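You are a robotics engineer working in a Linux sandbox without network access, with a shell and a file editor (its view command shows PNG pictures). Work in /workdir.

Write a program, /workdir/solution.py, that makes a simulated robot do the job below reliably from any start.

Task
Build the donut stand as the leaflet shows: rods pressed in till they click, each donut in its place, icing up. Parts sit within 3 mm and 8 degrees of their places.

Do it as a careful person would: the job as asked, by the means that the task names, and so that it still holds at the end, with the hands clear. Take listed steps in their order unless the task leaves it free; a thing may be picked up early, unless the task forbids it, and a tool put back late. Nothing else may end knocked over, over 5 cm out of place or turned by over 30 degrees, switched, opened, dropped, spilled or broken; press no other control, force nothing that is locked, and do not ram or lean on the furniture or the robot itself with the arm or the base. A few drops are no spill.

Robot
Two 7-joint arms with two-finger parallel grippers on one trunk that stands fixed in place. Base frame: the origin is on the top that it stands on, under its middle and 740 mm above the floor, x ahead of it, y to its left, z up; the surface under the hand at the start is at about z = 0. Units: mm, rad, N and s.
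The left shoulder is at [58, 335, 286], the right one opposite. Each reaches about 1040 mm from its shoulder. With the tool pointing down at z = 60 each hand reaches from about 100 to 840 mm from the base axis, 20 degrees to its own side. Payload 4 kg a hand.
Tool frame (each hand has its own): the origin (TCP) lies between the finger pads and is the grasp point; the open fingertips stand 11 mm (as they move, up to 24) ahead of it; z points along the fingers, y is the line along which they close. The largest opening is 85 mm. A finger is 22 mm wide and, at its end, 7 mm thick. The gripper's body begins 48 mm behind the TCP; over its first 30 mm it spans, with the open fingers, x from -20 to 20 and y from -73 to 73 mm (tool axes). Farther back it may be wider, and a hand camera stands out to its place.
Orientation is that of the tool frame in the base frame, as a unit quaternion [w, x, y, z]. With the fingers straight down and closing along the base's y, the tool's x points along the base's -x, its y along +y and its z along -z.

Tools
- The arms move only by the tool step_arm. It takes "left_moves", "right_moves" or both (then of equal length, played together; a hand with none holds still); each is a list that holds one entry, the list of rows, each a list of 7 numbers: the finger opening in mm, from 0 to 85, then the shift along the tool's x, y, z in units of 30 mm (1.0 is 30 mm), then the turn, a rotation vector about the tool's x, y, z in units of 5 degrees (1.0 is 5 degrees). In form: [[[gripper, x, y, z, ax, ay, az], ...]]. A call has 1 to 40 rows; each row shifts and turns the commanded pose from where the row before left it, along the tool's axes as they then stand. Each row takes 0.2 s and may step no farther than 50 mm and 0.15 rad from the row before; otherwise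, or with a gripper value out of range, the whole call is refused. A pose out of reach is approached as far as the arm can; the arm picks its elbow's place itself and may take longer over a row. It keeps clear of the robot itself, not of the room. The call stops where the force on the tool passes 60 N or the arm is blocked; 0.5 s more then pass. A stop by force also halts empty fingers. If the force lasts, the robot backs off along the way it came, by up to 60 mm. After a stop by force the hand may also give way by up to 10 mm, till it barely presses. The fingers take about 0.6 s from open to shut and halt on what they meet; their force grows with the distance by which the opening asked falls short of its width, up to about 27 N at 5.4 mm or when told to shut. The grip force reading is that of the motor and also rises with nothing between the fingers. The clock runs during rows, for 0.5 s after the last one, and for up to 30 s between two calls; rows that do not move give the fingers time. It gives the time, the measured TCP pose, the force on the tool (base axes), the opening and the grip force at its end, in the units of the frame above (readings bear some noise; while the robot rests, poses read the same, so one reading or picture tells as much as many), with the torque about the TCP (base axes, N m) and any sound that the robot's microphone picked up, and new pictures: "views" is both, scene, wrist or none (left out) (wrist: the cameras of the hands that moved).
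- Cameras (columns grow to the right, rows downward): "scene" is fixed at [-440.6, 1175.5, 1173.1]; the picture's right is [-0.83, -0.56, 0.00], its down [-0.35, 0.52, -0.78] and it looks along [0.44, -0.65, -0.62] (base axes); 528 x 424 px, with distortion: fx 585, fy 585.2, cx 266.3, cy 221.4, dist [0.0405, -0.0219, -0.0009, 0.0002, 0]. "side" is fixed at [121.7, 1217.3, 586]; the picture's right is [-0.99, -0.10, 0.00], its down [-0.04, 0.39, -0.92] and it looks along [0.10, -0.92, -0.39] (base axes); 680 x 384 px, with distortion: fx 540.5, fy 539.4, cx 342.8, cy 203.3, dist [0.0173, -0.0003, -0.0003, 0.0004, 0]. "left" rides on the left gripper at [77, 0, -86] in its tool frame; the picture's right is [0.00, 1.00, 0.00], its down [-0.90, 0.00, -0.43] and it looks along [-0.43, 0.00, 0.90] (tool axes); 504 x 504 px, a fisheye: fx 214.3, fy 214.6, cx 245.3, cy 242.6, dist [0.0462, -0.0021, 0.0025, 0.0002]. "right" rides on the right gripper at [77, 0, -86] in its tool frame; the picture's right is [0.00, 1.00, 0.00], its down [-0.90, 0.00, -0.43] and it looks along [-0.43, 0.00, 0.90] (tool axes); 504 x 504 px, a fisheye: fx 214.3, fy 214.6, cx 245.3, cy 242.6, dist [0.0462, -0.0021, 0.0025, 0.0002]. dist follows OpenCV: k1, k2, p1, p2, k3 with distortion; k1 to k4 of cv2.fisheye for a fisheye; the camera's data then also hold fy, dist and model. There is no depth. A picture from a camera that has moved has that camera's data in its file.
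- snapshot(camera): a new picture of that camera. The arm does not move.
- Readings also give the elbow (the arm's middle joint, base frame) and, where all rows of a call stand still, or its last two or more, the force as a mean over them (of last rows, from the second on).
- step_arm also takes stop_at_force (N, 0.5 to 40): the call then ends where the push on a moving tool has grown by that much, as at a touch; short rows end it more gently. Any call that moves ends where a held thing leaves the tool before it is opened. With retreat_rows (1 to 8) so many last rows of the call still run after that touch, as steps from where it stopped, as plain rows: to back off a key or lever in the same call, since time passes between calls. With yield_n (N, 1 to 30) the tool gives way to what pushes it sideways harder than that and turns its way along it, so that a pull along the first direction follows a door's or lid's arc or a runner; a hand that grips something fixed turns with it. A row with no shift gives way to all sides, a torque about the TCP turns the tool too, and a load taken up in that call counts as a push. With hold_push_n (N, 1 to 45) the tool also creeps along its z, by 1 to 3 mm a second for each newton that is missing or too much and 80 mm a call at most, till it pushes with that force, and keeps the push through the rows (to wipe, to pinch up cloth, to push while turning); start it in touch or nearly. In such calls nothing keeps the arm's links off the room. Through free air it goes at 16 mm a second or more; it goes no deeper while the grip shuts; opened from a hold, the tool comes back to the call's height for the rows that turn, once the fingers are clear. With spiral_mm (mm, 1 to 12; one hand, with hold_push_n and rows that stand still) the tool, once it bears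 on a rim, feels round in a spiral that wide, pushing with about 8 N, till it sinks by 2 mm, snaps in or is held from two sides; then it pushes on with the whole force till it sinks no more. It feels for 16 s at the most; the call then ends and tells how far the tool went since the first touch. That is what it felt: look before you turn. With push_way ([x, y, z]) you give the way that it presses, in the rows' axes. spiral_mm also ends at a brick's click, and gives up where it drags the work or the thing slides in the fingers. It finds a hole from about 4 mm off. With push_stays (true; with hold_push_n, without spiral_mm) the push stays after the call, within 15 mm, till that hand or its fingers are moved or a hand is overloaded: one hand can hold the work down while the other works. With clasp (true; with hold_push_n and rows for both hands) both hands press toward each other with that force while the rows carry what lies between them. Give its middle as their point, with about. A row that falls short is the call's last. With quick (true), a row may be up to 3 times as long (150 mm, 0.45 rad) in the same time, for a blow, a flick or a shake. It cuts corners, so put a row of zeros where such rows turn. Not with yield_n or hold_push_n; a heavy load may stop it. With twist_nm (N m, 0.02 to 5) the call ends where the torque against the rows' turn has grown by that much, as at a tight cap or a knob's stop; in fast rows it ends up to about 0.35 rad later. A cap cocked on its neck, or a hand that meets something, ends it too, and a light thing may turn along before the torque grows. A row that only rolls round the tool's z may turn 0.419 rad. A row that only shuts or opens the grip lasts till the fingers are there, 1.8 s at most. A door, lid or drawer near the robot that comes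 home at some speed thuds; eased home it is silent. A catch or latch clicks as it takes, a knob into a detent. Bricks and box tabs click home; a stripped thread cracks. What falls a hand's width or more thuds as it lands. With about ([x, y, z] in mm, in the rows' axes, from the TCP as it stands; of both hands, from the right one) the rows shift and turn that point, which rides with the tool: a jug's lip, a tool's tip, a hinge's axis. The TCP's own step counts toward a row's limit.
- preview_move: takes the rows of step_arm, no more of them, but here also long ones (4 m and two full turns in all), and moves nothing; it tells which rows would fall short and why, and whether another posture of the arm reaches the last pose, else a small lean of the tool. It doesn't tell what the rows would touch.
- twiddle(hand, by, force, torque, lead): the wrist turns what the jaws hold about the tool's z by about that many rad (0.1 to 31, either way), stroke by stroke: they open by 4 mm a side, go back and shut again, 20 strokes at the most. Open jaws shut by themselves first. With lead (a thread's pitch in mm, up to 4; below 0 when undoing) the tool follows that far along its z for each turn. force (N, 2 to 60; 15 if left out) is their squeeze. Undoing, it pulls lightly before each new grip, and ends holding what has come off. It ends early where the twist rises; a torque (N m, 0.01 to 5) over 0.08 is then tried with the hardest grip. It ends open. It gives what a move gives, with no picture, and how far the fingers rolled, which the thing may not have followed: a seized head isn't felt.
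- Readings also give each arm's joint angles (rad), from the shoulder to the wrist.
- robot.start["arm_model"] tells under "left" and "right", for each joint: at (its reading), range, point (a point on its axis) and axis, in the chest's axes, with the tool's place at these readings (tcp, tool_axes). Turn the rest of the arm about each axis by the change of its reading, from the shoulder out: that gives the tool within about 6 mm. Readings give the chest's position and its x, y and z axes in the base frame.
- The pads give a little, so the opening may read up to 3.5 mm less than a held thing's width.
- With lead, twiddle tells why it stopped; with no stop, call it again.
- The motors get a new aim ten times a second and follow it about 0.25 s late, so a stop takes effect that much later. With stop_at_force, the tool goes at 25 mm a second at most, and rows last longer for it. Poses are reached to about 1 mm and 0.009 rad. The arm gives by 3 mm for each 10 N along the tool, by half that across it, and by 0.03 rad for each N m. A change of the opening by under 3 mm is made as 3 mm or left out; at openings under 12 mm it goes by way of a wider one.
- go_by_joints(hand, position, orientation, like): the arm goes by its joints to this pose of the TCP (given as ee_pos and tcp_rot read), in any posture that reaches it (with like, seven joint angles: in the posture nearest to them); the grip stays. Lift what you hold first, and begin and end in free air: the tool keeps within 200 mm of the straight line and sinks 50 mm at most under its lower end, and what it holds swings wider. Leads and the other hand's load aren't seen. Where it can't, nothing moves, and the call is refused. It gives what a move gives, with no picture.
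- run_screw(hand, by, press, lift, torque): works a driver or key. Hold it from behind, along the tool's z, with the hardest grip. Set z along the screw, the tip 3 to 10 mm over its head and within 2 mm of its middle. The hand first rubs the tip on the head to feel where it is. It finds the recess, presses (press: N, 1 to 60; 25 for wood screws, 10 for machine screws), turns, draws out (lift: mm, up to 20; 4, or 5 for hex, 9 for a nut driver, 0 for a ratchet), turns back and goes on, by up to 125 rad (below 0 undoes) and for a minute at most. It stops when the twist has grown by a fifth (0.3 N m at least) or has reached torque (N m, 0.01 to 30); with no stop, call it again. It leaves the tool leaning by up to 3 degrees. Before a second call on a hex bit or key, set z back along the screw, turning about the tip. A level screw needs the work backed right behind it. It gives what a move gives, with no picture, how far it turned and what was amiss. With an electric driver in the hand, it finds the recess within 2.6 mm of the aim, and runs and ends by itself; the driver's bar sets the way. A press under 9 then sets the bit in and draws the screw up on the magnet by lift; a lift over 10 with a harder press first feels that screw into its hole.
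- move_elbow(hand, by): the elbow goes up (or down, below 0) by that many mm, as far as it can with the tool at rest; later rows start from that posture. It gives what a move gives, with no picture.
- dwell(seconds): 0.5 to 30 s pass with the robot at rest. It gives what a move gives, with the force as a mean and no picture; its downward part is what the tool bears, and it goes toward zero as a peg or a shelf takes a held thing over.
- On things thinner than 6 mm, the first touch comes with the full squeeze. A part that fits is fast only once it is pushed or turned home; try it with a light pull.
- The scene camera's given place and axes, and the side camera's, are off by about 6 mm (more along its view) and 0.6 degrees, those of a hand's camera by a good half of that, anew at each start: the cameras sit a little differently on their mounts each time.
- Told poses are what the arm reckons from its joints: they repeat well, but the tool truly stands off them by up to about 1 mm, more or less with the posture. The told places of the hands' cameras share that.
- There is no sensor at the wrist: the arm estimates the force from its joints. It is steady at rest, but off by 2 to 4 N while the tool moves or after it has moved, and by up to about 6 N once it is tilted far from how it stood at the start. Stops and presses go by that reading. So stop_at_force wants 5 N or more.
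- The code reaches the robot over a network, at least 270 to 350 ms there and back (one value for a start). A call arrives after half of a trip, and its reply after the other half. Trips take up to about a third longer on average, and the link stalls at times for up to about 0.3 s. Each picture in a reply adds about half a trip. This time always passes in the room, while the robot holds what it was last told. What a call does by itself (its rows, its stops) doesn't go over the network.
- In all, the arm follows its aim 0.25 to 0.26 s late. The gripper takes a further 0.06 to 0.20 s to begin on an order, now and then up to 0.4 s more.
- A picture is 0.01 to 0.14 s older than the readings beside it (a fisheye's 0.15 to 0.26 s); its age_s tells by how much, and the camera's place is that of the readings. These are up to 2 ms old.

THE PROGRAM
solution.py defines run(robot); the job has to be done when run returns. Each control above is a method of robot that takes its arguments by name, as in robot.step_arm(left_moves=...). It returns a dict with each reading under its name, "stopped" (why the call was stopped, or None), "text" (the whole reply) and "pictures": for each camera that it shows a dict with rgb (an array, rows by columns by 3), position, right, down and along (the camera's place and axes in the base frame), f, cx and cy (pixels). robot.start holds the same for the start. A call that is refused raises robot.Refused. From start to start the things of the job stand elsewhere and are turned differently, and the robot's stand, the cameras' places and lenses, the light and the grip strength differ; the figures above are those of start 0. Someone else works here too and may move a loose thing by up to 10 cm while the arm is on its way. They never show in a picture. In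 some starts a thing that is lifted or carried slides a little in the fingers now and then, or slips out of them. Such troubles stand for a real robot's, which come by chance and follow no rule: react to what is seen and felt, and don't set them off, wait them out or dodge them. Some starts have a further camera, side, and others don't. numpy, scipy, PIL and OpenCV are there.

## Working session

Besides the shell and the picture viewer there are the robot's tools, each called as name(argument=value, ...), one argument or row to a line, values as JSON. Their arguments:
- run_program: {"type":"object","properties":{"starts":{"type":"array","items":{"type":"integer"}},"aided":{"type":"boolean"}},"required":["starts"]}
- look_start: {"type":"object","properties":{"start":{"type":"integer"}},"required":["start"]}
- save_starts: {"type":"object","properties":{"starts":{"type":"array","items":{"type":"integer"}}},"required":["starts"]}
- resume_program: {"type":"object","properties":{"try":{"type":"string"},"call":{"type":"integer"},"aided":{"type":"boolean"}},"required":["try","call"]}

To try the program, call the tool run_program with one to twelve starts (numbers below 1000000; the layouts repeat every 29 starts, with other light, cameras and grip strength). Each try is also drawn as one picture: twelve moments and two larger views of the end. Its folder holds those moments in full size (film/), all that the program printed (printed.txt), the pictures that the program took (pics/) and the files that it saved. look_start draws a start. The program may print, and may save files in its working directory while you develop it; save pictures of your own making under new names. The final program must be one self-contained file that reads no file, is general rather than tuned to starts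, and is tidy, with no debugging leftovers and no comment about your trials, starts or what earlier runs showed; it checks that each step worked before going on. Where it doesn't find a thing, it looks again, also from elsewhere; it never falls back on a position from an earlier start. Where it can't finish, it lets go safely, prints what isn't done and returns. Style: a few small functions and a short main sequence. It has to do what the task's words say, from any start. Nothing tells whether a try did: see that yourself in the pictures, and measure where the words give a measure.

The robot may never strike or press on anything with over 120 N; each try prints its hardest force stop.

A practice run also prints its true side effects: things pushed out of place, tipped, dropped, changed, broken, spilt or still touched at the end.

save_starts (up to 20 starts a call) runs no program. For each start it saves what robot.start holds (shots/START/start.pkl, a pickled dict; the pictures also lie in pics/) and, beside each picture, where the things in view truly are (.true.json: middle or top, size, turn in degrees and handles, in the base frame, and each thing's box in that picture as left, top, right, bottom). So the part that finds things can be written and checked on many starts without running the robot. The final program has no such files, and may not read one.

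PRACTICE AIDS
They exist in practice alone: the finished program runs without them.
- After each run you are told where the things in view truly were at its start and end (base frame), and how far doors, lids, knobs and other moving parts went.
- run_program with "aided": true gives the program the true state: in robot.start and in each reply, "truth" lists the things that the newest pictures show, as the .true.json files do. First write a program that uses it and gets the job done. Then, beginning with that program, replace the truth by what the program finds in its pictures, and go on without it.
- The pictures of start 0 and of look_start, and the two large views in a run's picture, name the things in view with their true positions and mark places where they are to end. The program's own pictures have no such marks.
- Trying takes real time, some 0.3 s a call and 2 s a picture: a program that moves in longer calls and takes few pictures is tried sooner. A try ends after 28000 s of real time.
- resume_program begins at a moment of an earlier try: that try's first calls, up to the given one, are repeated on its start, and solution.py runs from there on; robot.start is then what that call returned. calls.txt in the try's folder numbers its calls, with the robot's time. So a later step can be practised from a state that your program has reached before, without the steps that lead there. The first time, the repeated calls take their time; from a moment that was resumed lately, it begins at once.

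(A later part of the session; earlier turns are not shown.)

```bash
cd /workdir && sed -n 1,620p solution.py
```

```text
"""Builds the donut stand: rods, discs, donuts, finials and sign, in the leaflet's order."""
import collections
import contextlib
import functools
import itertools
from dataclasses import dataclass

import cv2
import numpy as np
from scipy.optimize import least_squares
from scipy.spatial.transform import Rotation as Rot

# ---------------------------------------------------------------- the kit (mm, degrees)

UP = np.array([0.0, 0.0, 1.0])
BASE_TOP, RACK_TOP, TRAY_TOP = 24.0, 20.0, 5.0
BUSHES = {'left': (-95, 16), 'middle': (0, 16), 'right': (95, 16)}
SLOT = (0, -51.1)
PEGS = [(x, y, RACK_TOP) for step, y in ((75, 0), (70, -70)) for x in (-step, 0, step)]
SEAT = 8.0
CAP_DEPTH, FIGURE_LEAN = 13.0, 9.5
HALF_THICKNESS = {'rod': 4.0, 'finial': 11.5, 'sign': 3.0}

# name: kind, width, height, place in the rack
KIT = {
    'short rod': ('rod', 8, 100, (-70, 64, 4)),
    'medium rod': ('rod', 8, 126, (0, 64, 4)),
    'long rod': ('rod', 8, 152, (70, 64, 4)),
    'horseshoe': ('finial', 23, 65, (-70, -70, RACK_TOP)),
    'trophy': ('finial', 23, 65, (0, -70, RACK_TOP)),
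    'rose': ('finial', 23, 65, (70, -70, RACK_TOP)),
    'sign': ('sign', 72, 37, (0, -120, 4)),
    'disc': ('disc', 56, 11, None),
    'chocolate': ('donut', 54, 26, None),
    'strawberry': ('donut', 54, 26, None),
    'vanilla': ('donut', 54, 26, None),
    'dough': ('donut', 54, 26, None),  # any donut that lies icing down
}
STEPS = [
    ('medium rod', 'left'), ('long rod', 'middle'), ('short rod', 'right'),
    ('disc', 'left'), ('disc', 'middle'), ('disc', 'right'),
    ('strawberry', 'left'), ('chocolate', 'middle'), ('vanilla', 'right'),
    ('vanilla', 'left'), ('strawberry', 'middle'), ('chocolate', 'right'),
    ('chocolate', 'left'), ('vanilla', 'middle'), ('strawberry', 'middle'),
    ('rose', 'right'), ('horseshoe', 'left'), ('trophy', 'middle'),
    ('sign', 'slot'),
]


class Trouble(Exception):
    """A step did not go as it should."""


class Slipped(Trouble):
    """The load has left the fingers."""


class Silent(Trouble):
    """A rod has not clicked; only one of its two like ends does."""


class Part:
    """A part of the kit; foot is the middle of its underside, axis the way from there to its top."""

    def __init__(self, name, foot, yaw=0.0, axis=UP, racked=False):
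        self.name, self.foot, self.yaw, self.axis, self.racked = name, foot, yaw, axis, racked
        self.kind, self.width, self.height, self.home = KIT[name]
        self.is_ring, self.lying = self.kind in ('disc', 'donut'), axis[2] < 0.75

    def along(self, share):
        return self.foot + share * self.height * self.axis

    def axes(self, heading):
        """Its own axes, turned about its z by the heading."""
        tilt = np.arccos(self.axis[2]) * spin(bearing_of(self.axis)).apply([0, 1, 0])
        return Rot.from_rotvec(tilt) * spin(self.yaw + heading)

    def figure(self):
        """A standing finial, reckoned along its flat figure, which leans back."""
        axis = Rot.from_euler('xz', [-FIGURE_LEAN, self.yaw], degrees=True).apply(UP)
        return Part(self.name, self.foot + spin(self.yaw).apply([0, -6.7, 0]), self.yaw, axis)

    def blocks(self):
        """Upright rounded boxes round it: x, y, yaw, half length, half width, radius, top."""
        if self.axis[2] < 1:
            top = max(self.foot[2], self.along(1)[2]) + 4
            return [(*self.along(0.5)[:2], bearing_of(self.axis), apart(self.foot, self.along(0.5)), 0, self.width / 2, top)]
        x, y, z = self.foot
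        if self.kind == 'sign':
            return [(x, y, self.yaw, 36, 3, 0, z + self.height)]
        if self.kind == 'finial':
            return [(x, y, 0, 0, 0, 11.5, z + 22), (x, y, self.yaw, 21, 7, 0, z + self.height)]
        if self.kind == 'donut':
            return [(x, y, 0, 0, 0, 27, z + 19), (x, y, 0, 0, 0, 21, z + self.height)]
        return [(x, y, 0, 0, 0, self.width / 2, z + self.height)]

    def shells(self):
        """Point sets whose convex hulls hold it."""
        for x, y, yaw, length, width, radius, top in self.blocks():
            rim = circle(radius + 2, 12) + np.sign(circle(1, 12)) * [length, width, 0]
            yield at((x, y, yaw), [*(rim + self.foot[2] * UP), *(rim + top * UP)])


def spin(yaw):
    return Rot.from_euler('z', yaw, degrees=True)


def at(frame, points):
    """Points given in a frame (x, y, yaw) on the table, in the robot's base frame."""
    return spin(frame[2]).apply(np.array(points, float)) + [frame[0], frame[1], 0]


def within(frame, points):
    """The reverse of at."""
    return spin(-frame[2]).apply(points - np.array([frame[0], frame[1], 0]))


def circle(radius, count=24):
    return radius * spin((np.arange(count)[:, None] + 0.5) * 360 / count).apply([1, 0, 0])


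def bearing_of(way):
    return np.degrees(np.arctan2(way[1], way[0]))


def unit(v):
    return v / np.linalg.norm(v, axis=-1, keepdims=True)


def apart(a, b):
    return float(np.hypot(a[0] - b[0], a[1] - b[1]))


# ---------------------------------------------------------------- arms

SIGN, OTHER = {'left': 1, 'right': -1}, {'left': 'right', 'right': 'left'}
UPPER_ARM, FOREARM, WRIST_TO_TCP = 421.0, 314.0, 309.5
TOUCH, CREEP = 6.0, 1.2  # the force that counts as a touch, and the stride in which one is felt for


def attitude(yaw, pitch=0.0):
    """Fingers down, the camera facing along yaw; a pitch below 0 brings the camera on top."""
    return Rot.from_euler('ZY', [yaw, -pitch], degrees=True) * Rot.from_quat([0, 1, 0, 0])


def heading_of(turn):
    return bearing_of(turn.apply([0, 1, 0])) - 90


def posture(side, point, turn, swivel=0.0):
    """Joint angles for a tool pose, the elbow swivelled from on top, and their room to their ends."""
    def zyz(m):
        return np.arctan2(m[1, 2], m[0, 2]), np.arccos(np.clip(m[2, 2], -1, 1)), np.arctan2(m[2, 1], -m[2, 0])

    s = SIGN[side]
    wrist = point - WRIST_TO_TCP * turn.apply(UP) - [60, 330 * s, 286]
    span, bearing = np.linalg.norm(wrist), np.arctan2(wrist[1], wrist[0])
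    elbow = np.arccos(np.clip((span ** 2 - UPPER_ARM ** 2 - FOREARM ** 2) / (2 * UPPER_ARM * FOREARM), -1, 1))
    lift = np.arccos(wrist[2] / span) - np.arcsin(min(1, FOREARM * np.sin(elbow) / span))
    upper = Rot.from_rotvec(swivel * wrist / span) * Rot.from_euler('ZY', [bearing, lift])
    a, b, c = zyz(upper.as_matrix()) if swivel else (bearing, lift, 0.0)
    if abs(c) > np.pi / 2:
        a, b, c = a - np.pi * np.sign(a), -b, c - np.pi * np.sign(c)
    roll, flex, twist = zyz(((upper * Rot.from_euler('y', elbow)).inv() * turn * spin(180)).as_matrix())
    room = min((span - 247) / 80, (728 - span) / 60, 2.0 - flex, flex - 0.3, 2.5 - abs(roll),
               2.85 - abs(twist), 2.0 - abs(bearing), (np.hypot(*wrist[:2]) - 150) / 100)
    return [-s * a, b, s * c, elbow, s * roll, flex, s * twist], room


def fingertip(opening):
    """How far the fingertips stand ahead of the TCP."""
    return np.interp(opening, [0, 25, 55, 72, 85], [24, 23.5, 20, 15.5, 11])


def box(x0, x1, y0, y1, z0, z1):
    """Points on a box's surface."""
    ticks = [np.linspace(a, b, int((b - a) / 7) + 2) for a, b in ((x0, x1), (y0, y1), (z0, z1))]
    grid = np.stack(np.meshgrid(*ticks), -1).reshape(-1, 3)
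    return grid[((grid == grid.min(0)) | (grid == grid.max(0))).any(1)]


def gripper(opening):
    """The gripper's pieces, as points in the tool frame."""
    half, tip = opening / 2, fingertip(opening)
    knee, root = np.array([0, half + 30, tip - 40]), np.array([0, 66, -68])
    outer = np.vstack([box(-14, 14, -14, 0, -3, 0) + p for p in np.linspace(knee, root, 8)])
    inner = np.vstack([box(-19, 19, 0, 10, -3, 0) + p for p in np.linspace([0, half + 3, tip - 38], [0, 12, -70], 8)])
    finger = [box(-11, 11, half, half + 9, tip - 37, tip), outer, inner]
    return finger + [p * [1, -1, 1] for p in finger] + [box(-20, 20, -36, 36, -78, -48),
                                                        box(-32, 32, -42, 42, -100, -78)]


@functools.cache
def hull(opening):
    """Points all over the hand, its camera and the wrist, in the tool frame."""
    wrist = [circle(38 if z > -150 else 48, 30) + z * UP for z in range(-100, -330, -10)]
    return np.vstack([*gripper(opening), *wrist, box(-56, -30, -22, 22, -120, -80), box(66, 97, -14, 14, -112, -80),
                      box(38, 70, -10, 10, -122, -102), box(35, 85, -45, 45, -165, -135)])


def clearance(points, blocks):
    """The least distance of the points from the blocks."""
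    blocks = np.array(blocks, float)
    blocks = blocks[np.hypot(*(blocks[:, :2] - points[0, :2]).T) - blocks[:, 3:6].sum(1) < 330]
    x, y, yaw, length, width, radius, top = blocks.T[..., None]
    dx, dy, c, s = points[:, 0] - x, points[:, 1] - y, np.cos(np.radians(yaw)), np.sin(np.radians(yaw))
    beside = np.hypot(np.maximum(abs(dx * c + dy * s) - length, 0), np.maximum(abs(dy * c - dx * s) - width, 0))
    return np.maximum(beside - radius, points[:, 2] - top).min(initial=100)


def best_posture(side, points, turn):
    """The posture at the first point that keeps most room at all of them, and that room."""
    best = None, -np.inf
    for swivel in (0.0, 0.45, -0.45):
        found = [posture(side, point, turn, swivel) for point in points]
        room = min(0.45, *(r for _, r in found)) - 0.1 * abs(swivel)
        if room > best[1]:
            best = found[0][0], room
        if room > 0.35:
            break
    return best


def aloft(side, point, turn, height):
    """The point raised to travel height, and drawn toward the shoulder if it is far out."""
    high = np.array([point[0], point[1], max(height, point[2])])
    wrist = high - WRIST_TO_TCP * turn.apply(UP) - [60, 330 * SIGN[side], 286]
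    excess = np.hypot(*wrist[:2]) - np.sqrt(650 ** 2 - wrist[2] ** 2)
    return high - max(0, excess) * unit(wrist * [1, 1, 0])


class Arm:
    """One arm: its last readings, the pose that it was last told, and its camera's mounting error."""

    def __init__(self, robot, side):
        self.robot, self.side, self.clicks, self.load = robot, side, 0, None
        self.read(robot.start)
        self.aim, self.facing, self.opening = self.point, self.turn, 85.0
        self.mounting = np.zeros(6)

    def read(self, reply):
        w, x, y, z = reply[f'{self.side}_tcp_rot']
        self.point, self.turn = np.array(reply[f'{self.side}_ee_pos'], float), Rot.from_quat([x, y, z, w])
        self.width, self.squeeze = reply[f'{self.side}_gripper_width'], reply[f'{self.side}_finger_force']
        self.force = np.array(reply[f'{self.side}_wrist_force'], float)
        self.clicks += any(line.startswith('heard') and 'snap' in line for line in reply['text'].splitlines())

    def rest(self):
        """Waits a moment; gives the grip force."""
        self.read(self.robot.dwell(seconds=0.8))
        return self.squeeze

    def holds(self):
        """Whether the fingers bear on something; a doubtful reading is taken again at rest."""
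        return (self.squeeze > 0.4 or any(self.rest() > 0.4 for _ in range(3))) and self.width > 3

    def settle(self, reply, point, turn):
        """Notes where a call toward a pose has left the hand, and that its load is still there; gives any stop."""
        self.read(reply)
        way, stop = point - self.aim, reply['stopped'] or 'out of reach' * ('out of reach' in reply['text'])
        if "row's line" in stop:
            point = self.aim + way * np.clip((self.point - self.aim) @ way / (way @ way), 0, 1)
        elif stop:
            point, turn = self.point, self.turn
        self.aim, self.facing = point, turn
        if self.load and not self.load.is_there():
            self.load = None
            raise Slipped('it slipped out of the fingers')
        return stop

    def moves(self, rows):
        return {f'{self.side}_moves': [[[float(v) for v in (self.opening, *row)] for row in rows]]}

    def step(self, rows, point, turn, **feel):
        try:
            return self.settle(self.robot.step_arm(**self.moves(rows), **feel), point, turn)
        except self.robot.Refused as refusal:
            raise Trouble(f'a move was refused ({refusal})') from refusal

    def move(self, point, stride=40, **feel):
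        """Goes straight to the point; tells whether it got there, rather than to a touch that was asked for."""
        for _ in range(4):
            way = self.facing.inv().apply(point - self.aim)
            count = int(np.clip(np.ceil(np.linalg.norm(way) / stride), 1, 40))
            stop = self.step([[*way / count / 30, 0, 0, 0]] * count, point, self.facing, **feel)
            if 'left the tool' not in stop:
                break
        if stop and "row's line" not in stop:
            raise Trouble(f'the {self.side} hand did not get to {point.round()} ({stop})')
        return not stop

    def face(self, turn):
        """Turns the tool a little, on the spot."""
        way = (self.facing.inv() * turn).as_rotvec(degrees=True)
        count = int(np.linalg.norm(way) / 8) + 1
        self.step([[0, 0, 0, *way / count / 5]] * count, self.aim, turn)

    def sink(self, by):
        """Goes straight down, creeping at the end; tells whether it got there, rather than to a touch."""
        end = self.aim - by * UP
        return ((by < 20 or self.move(end + 8 * UP, 10, stop_at_force=TOUCH))
                and self.move(end, CREEP, stop_at_force=TOUCH))

    def grip(self, *openings):
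        """Moves the fingers through the openings in turn."""
        self.opening, self.load = openings[-1], None
        rows = [[float(opening)] + [0.0] * 6 for opening in (*openings, self.opening, self.opening)]
        self.settle(self.robot.step_arm(**{f'{self.side}_moves': [rows]}), self.aim, self.facing)

    def swing(self, point, turn, onward=(), choosy=True):
        """Goes through free air by the joints, into a posture that also suits the onward points."""
        x, y, z, w = turn.as_quat().tolist()
        wish = {'like': [float(q) for q in best_posture(self.side, [point, *onward], turn)[0]]} if choosy else {}
        try:
            reply = self.robot.go_by_joints(hand=self.side, position=point.tolist(), orientation=[w, x, y, z], **wish)
        except self.robot.Refused:
            return False
        return not self.settle(reply, point, turn)

    def rows_through(self, poses):
        """The rows that lead through the poses, or none if the arm would fall short of one."""
        rows = [[*r.inv().apply(q - p) / 30, *(r.inv() * t).as_rotvec(True) / 5]
                for (p, r), (q, t) in itertools.pairwise([(self.aim, self.facing), *poses])]
        fine = len(rows) <= 40 and 'every row is in reach' in self.robot.preview_move(**self.moves(rows))['text']
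        return rows if fine else []

    def reaches(self, points):
        way = [point for start, end in itertools.pairwise([self.aim, *points])
               for point in np.linspace(start, end, int(np.linalg.norm(end - start) / 30) + 2)[1:]]
        return not way or bool(self.rows_through([(point, self.facing) for point in way]))
< truncated lines 331-335 >
...self.aim) / 45, (abs(yaw) + np.linalg.norm(lean)) / 8.4)) + 1
        return [(self.aim + s * (point - self.aim), spin(s * yaw) * self.facing * Rot.from_rotvec(s * lean, True))
                for s in np.linspace(0, 1, count + 1)[1:]]

    def glide(self, point, turn, onward=()):
        """Goes straight through free air, turning the way round that winds the wrist least if the arm can."""
        short = (heading_of(turn) - heading_of(self.facing) + 180) % 360 - 180
        paths = [self.path(point, turn, yaw) for yaw in (short, short - np.copysign(360, short))]
        for poses in sorted(paths, key=lambda poses: max(abs(posture(self.side, *pose)[0][6]) for pose in poses)):
            if rows := self.rows_through(poses + [(p, turn) for p in onward]):
                return not self.step(rows[:len(poses)], point, turn)
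        return False

    def jump(self, point, turn, onward=()):
        """Gets to a pose from which the onward points are in reach, if need be by a detour; tells whether it did."""
        front = np.array([420.0, 280.0 * SIGN[self.side], 380.0]), attitude(180)
        ways = self.swing, self.glide, self.swing, self.glide, functools.partial(self.swing, choosy=False)
        for attempt, go in enumerate(ways):
            if attempt > 1 and not self.swing(*front):
                self.glide(*front)
            if go(point, turn, onward) and self.reaches(onward):
                return True
        return False

    def rise(self):
        """Goes up to where the hand is above everything."""
        if self.aim[2] < 220:
            self.move(np.array([*self.aim[:2], 220]))
        self.move(aloft(self.side, self.aim, self.facing, 290))

    def park(self):
        spot = np.array([150.0, 820.0 * SIGN[self.side], 350.0])
        if np.linalg.norm(self.point - spot) > 20:
            self.jump(spot, attitude(-110 * SIGN[self.side]))

    def look(self):
        return Picture(self.robot.snapshot(camera=self.side)['pictures'][self.side], self)


# ---------------------------------------------------------------- pictures


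class Picture:
    """A hand camera's picture, with what the hand and other things hide in it."""

    def __init__(self, shot, arm):
        self.shot, self.mounting = shot, arm.mounting
        rgb = cv2.GaussianBlur(shot['rgb'].astype(np.float32), (0, 0), 0.6)
        grey = (rgb.min(2) > 0.72 * rgb.max(2)) & (rgb.min(2) > 80) & (rgb.max(2) < 245)
        tint = np.median(rgb[grey] / rgb[grey].mean(1, keepdims=True), 0)
        self.rgb = np.maximum(rgb / tint.astype(np.float32), rgb * (rgb > 245))
        self.open = np.zeros(rgb.shape[:2], np.uint8)
        cv2.circle(self.open, (round(shot['cx']), round(shot['cy'])), 240, 1, -1)
        for piece in gripper(arm.width):
            self.hide(arm.point + arm.turn.apply(piece))
        self.bench_grey = np.median(self.plan(arm.point * [1, 1, 0], 200, 8)[1][..., 0])

    def pose(self, mounting=None):
        """The camera's place and axes, corrected by its mounting error (mm, degrees)."""
        error = self.mounting if mounting is None else mounting
        axes = np.array([self.shot['right'], self.shot['down'], self.shot['along']], float)
        return self.shot['position'] + error[:3] @ axes, Rot.from_rotvec(-error[3:], degrees=True).as_matrix() @ axes

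    def project(self, points, mounting=None):
        place, axes = self.pose(mounting)
        local = (points - place) @ axes.T
        off = np.hypot(local[..., 0], local[..., 1]) + 1e-9
        angle = np.arctan2(off, local[..., 2])
        bent = angle * np.polyval([*self.shot['dist'][::-1], 1], np.minimum(angle, 1.6) ** 2) / off
        return local[..., :2] * bent[..., None] * [self.shot['f'], self.shot['fy']] + [self.shot['cx'], self.shot['cy']]

    def hide(self, points):
        cv2.fillConvexPoly(self.open, cv2.convexHull(self.project(points).round().astype(np.int32)), 0)

    def behind(self, parts):
        """Marks what the parts hide."""
        for part in parts:
            for shell in part.shells():
                self.hide(shell)
        return self

    def read(self, pixels):
        """Colours at the pixels, and whether each is in plain view."""
        grid = pixels.reshape(-1, pixels.shape[-2], 2).astype(np.float32)
        values = cv2.remap(self.rgb, grid, None, cv2.INTER_LINEAR)
        seen = cv2.remap(self.open, grid, None, cv2.INTER_NEAREST) > 0
        return values.reshape(*pixels.shape[:-1], -1), seen.reshape(pixels.shape[:-1])

    def plan(self, middle, reach, cell):
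        """The level plane round the middle as seen from above: its points, colours and what is seen."""
        ticks = np.arange(-reach, reach + cell / 2, cell)
        points = middle + np.stack([*np.meshgrid(ticks, ticks), np.zeros((len(ticks),) * 2)], -1)
        return points, *self.read(self.project(points))


# ---------------------------------------------------------------- finding things by colour

# log red/green, log blue/green, least and most brightness
COLOURS = {
    'strawberry': (0.5, 0.13, 90, 300), 'vanilla': (0.06, -0.12, 110, 300), 'chocolate': (0.41, -0.21, 40, 190),
    'dough': (0.36, -0.53, 90, 300), 'disc': (0.23, -0.38, 105, 300), 'rack': (0.2, -0.14, 35, 135),
    'rose': (0.88, 0.08, 40, 300), 'horseshoe': (-0.48, -0.34, 35, 300), 'trophy': (-0.25, 0.49, 40, 300),
}


def field(x0, x1, y0, y1, pitch=6):
    xs, ys = (np.linspace(a, b, int((b - a) / pitch) + 1) for a, b in ((x0, x1), (y0, y1)))
    return np.array([(x, y, 0) for x in xs for y in ys])


def border(x0, x1, y0, y1, pitch=6):
    points = field(x0, x1, y0, y1, pitch)
    return points[np.isin(points[:, 0], (x0, x1)) | np.isin(points[:, 1], (y0, y1))]


def likeness(rgb, name, light=1.0):
    """How much each pixel looks like the named thing in such light, 0 to 1; glare may have paled its colour."""
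    *hue, least, most = COLOURS[name]
    logs, bright, hue = np.log(rgb + 3), rgb.max(-1), np.array(hue)
    colour = logs[..., ::2] - logs[..., 1:2]
    depth = np.clip(colour @ hue / (hue @ hue), np.interp(bright, [225, 265], [1, 0.65]), 1.3)
    off = np.linalg.norm(colour - depth[..., None] * hue, axis=-1) / (0.055 + 0.13 * np.linalg.norm(hue))
    return np.clip(1.6 - off, 0, 1) * np.clip(np.minimum(bright / light - least, most - bright) / 20, 0, 1)


def search(picture, layers, marks, middle, reach, yaws=(0,), cell=3.0):
    """Scores a pattern of marks (points, layer, weight) at all places; gives places, scores and yaws."""
    half = int(max(np.linalg.norm(points, axis=1).max() for points, _, _ in marks) / cell) + 2
    places, rgb, seen = picture.plan(middle, (round(reach / cell) + half) * cell, cell)
    maps = np.dstack(layers(rgb, seen)).astype(np.float32)
    scores = []
    for yaw in yaws:
        kernel = np.zeros((2 * half + 1, 2 * half + 1, maps.shape[2]), np.float32)
        for points, layer, weight in marks:
            x, y, _ = (spin(yaw).apply(points) / cell + half).round().astype(int).T
            np.add.at(kernel, (y, x, layer), weight / len(points))
        scores.append(cv2.matchTemplate(maps, kernel, cv2.TM_CCORR))
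    places = places[half:-half, half:-half]
    on_bench = (places[..., 0] > 40) & (places[..., 0] < 500)
    return places, np.max(scores, 0) * on_bench, np.array(yaws)[np.argmax(scores, 0)]


def best_frame(places, scores, yaws):
    best = np.unravel_index(scores.argmax(), scores.shape)
    return scores[best], np.array([*places[best][:2], yaws[best]], float)


def spot_base(picture, middle, reach, yaws=range(0, 360, 3)):
    """A white slab with three dark bushes and a dark slot; gives a score and its frame."""
    bushes = np.vstack([circle(3, 6) + [*bush, 0] for bush in BUSHES.values()])
    marks = [(field(-135, 135, -35, 55, 15), 0, 0.5), (border(-138, 138, -62, 61), 0, 1.0),
             (border(-153, 153, -76, 76), 0, -0.6), (field(-34, 34, -54, -48, 3), 0, -0.5), (bushes, 0, -0.4)]
    return best_frame(*search(picture, lambda rgb, seen: [np.where(seen, np.minimum(rgb[..., 2] / 210, 1), 0.6)],
                              marks, np.array([*middle[:2], BASE_TOP]), reach, yaws))


def spot_rack(picture, middle, reach, yaws=range(0, 360, 4)):
    """A dark wooden board, at first with three oak discs across it; gives a score and its frame."""
    discs = np.vstack([circle(16, 10) + [x, 0, 0] for x in (-75, 0, 75)])
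    marks = [(field(-95, 95, -130, 78, 15), 0, 0.5), (border(-98, 98, -134, 81), 0, 0.5),
             (border(-112, 112, -148, 95), 0, -0.5), (discs, 1, 0.5)]
    return best_frame(*search(picture, lambda rgb, seen: [likeness(rgb, 'rack') * seen, likeness(rgb, 'disc') * seen],
                              marks, np.array([*middle[:2], RACK_TOP + 3]), reach, yaws))


def spot_rings(picture, name, middle, reach):
    """The discs, or donuts of one icing, whose tops lie at the middle's height; gives scores and places."""
    def scored(light):
        return search(picture, lambda rgb, seen: [np.where(seen, likeness(cv2.medianBlur(rgb, 5), name, light), 0.2)],
                      marks, middle, reach, cell=1.5)

    body = np.vstack([circle(radius, 36) for radius in (11, 15, 19, 22, 24)])
    marks = [(body, 0, 1.0), (np.vstack([circle(30, 36), circle(34, 36)]), 0, -1.0), (circle(1.5, 4), 0, -0.25)]
    (places, *_), maps, _ = zip(*(scored(light) for light in (1, 0.6, 0.35)))
    scores = cv2.GaussianBlur(np.max(maps, 0), (0, 0), 1)
    peaks = (scores == cv2.dilate(scores, np.ones((35, 35)))) & (scores > 0.3)
    return sorted(zip(scores[peaks], places[peaks]), key=lambda found: -found[0])


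def brass(rgb):
    return np.clip(2 * np.log((rgb[..., 0] + rgb[..., 1] + 10) / (2 * rgb[..., 2] + 10)) - 0.8, 0, 1)


def spot_rod_end(picture, end, is_top):
    """An end of an upright rod, which may glare; gives a score and its place."""
    def layers(rgb, seen):
        return [np.where(seen, np.maximum(brass(rgb), np.clip((rgb[..., 1] - 215) / 30, 0, 0.8)), 0.2)]

    tip, out = circle(1, 16)[circle(1, 16)[:, 0] > 0], (end - picture.pose()[0]) * (1 if is_top else -1)
    sides = np.vstack([field(-16, 0, y, y, 1) for y in (-5.5, 5.5)])
    marks = [(field(-16, 0, -2.5, 2.5, 1), 0, 0.65), (sides, 0, -0.65), (2.5 * tip, 0, 0.35), (5.5 * tip, 0, -0.35)]
    score, frame = best_frame(*search(picture, layers, marks, end, 22, bearing_of(out) + np.arange(-30, 31, 10), 0.7))
    return score, np.array([*frame[:2], end[2]]) + unit(out * [1, 1, 0]) * is_top


# ---------------------------------------------------------------- measuring things by their edges


def round_edge(centre, radius, count=24):
    """An edge as rows of a point, its outward way and its way along."""
    out = circle(1, count)
    return np.stack([centre + radius * out, out, np.cross(UP, out)], 1)


def straight_edge(start, end, out, pitch=4):
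    start, end = np.array(start, float), np.array(end, float)
    points = np.linspace(start, end, int(np.linalg.norm(end - start) / pitch) + 3)[1:-1]
    return np.stack(np.broadcast_arrays(points, np.array(out, float), unit(end - start)), 1)


def square_edge(x0, x1, y0, y1, z, pitch=4):
    return np.vstack([straight_edge((x0, y, z), (x1, y, z), (0, s, 0), pitch) for y, s in ((y0, -1), (y1, 1))] +
                     [straight_edge((x, y0, z), (x, y1, z), (s, 0, 0), pitch) for x, s in ((x0, -1), (x1, 1))])


def placed(edge, pose):
    """The edge moved to a pose: x, y, yaw and a rise."""
    moved = edge @ spin(pose[2]).as_matrix().T
    moved[:, 0] += [pose[0], pose[1], pose[3]]
    return moved


def faces_camera(edge, pose, picture):
    """For each point of a slab's top edge, whether the side face under it is turned to the camera."""
    moved = placed(edge, pose)
    return ((picture.pose()[0] - moved[:, 0]) * moved[:, 1]).sum(1) > 0


def outline(part, picture):
    """The edge of a round part as the camera sees it, in the part's own frame."""
    edge = round_edge([0, 0, 0], 1, 48)
    out = edge[:, 1]
    sight = part.foot + part.width / 2 * out + min(part.height, 22) / 2 * UP - picture.pose()[0]
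    normal = unit(out - UP * (out * sight).sum(1, keepdims=True) / sight[:, 2:])
    if part.kind == 'donut':
        bulge = np.array([10.5, 10.5, 13])
        edge[:, 0] = 16 * out + 13 * UP + unit(normal * bulge) * bulge
    elif part.kind == 'rod':
        edge[:, 0] = 3.3 * out
    else:
        edge[:, 0] = part.width / 2 * out + UP * min(part.height, 22) * (normal[:, 2:] > 0)
    edge[:, 1] = normal
    return edge[normal[:, 2] < 0] if part.kind == 'rod' else edge


def trace(picture, edge, reach, rise):
    """Finds the edge in the picture, up to reach pixels across it: pixels, normals, and which are sound.

    Across it, outward, the colours weighted by rise grow; with no rise any change of colour counts."""
    pixels = picture.project(edge[:, 0])
    normals = unit(picture.project(edge[:, 0] + 0.1 * edge[:, 2]) - pixels)[:, ::-1] * [1, -1]
    normals *= np.sign(((picture.project(edge[:, 0] + 0.1 * edge[:, 1]) - pixels) * normals).sum(1))[:, None]
    steps = np.arange(-reach - 1, reach + 1.1, 0.5)
    rgb, seen = picture.read(pixels[:, None] + steps[:, None] * normals[:, None])
    change = rgb[:, 4:] - rgb[:, :-4]
    change = np.linalg.norm(change, axis=2) / 1.7 if rise is None else change @ rise
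    best = change[:, 1:-1].argmax(1) + 1
    before, peak, after = (change[np.arange(len(best)), best + k] for k in (-1, 0, 1))
    offset = steps[best + 2] + 0.25 * (before - after) / np.minimum(before - 2 * peak + after, -1e-6)
    sound = (peak > 14) & (peak >= before) & (peak >= after)
    return pixels + offset[:, None] * normals, normals, sound & seen.all(1), seen.all(1)


def misfit(picture, edge, traced, mounting=None):
    pixels, normals, sound, _ = traced
    return ((picture.project(edge[sound, 0], mounting) - pixels[sound]) * normals[sound]).sum(1)


def fit(picture, edges, guess, leeway, reaches=(5, 3, 2)):
    """Fits a thing's edges (edge, rise, weight) from a guessed pose that may be off by about leeway.

    Gives the pose and the share of the edge in view that was found."""
    guess, leeway = np.array(guess, float), np.array(leeway, float)
    pose, edges = guess, [edge for edge in edges if len(edge[0])]
    for reach in reaches:
        traces = [trace(picture, placed(edge, pose), reach, rise) for edge, rise, _ in edges]

        def errors(shift):
            return [misfit(picture, placed(edge, guess + shift * leeway), traced) * weight
                    for (edge, _, weight), traced in zip(edges, traces)]

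        shift = least_squares(lambda s: np.concatenate([*errors(s), 0.5 * s]), (pose - guess) / leeway,
                              loss='soft_l1' if reach > 2 else 'cauchy', f_scale=0.5, x_scale=1 / leeway).x
        pose = guess + shift * leeway
    found = sum((abs(error) < 0.9 * weight).sum() for error, (_, _, weight) in zip(errors(shift), edges))
    return pose, found / max(sum(traced[3].sum() for traced in traces), 0.2 * sum(len(e[0]) for e in edges))
```

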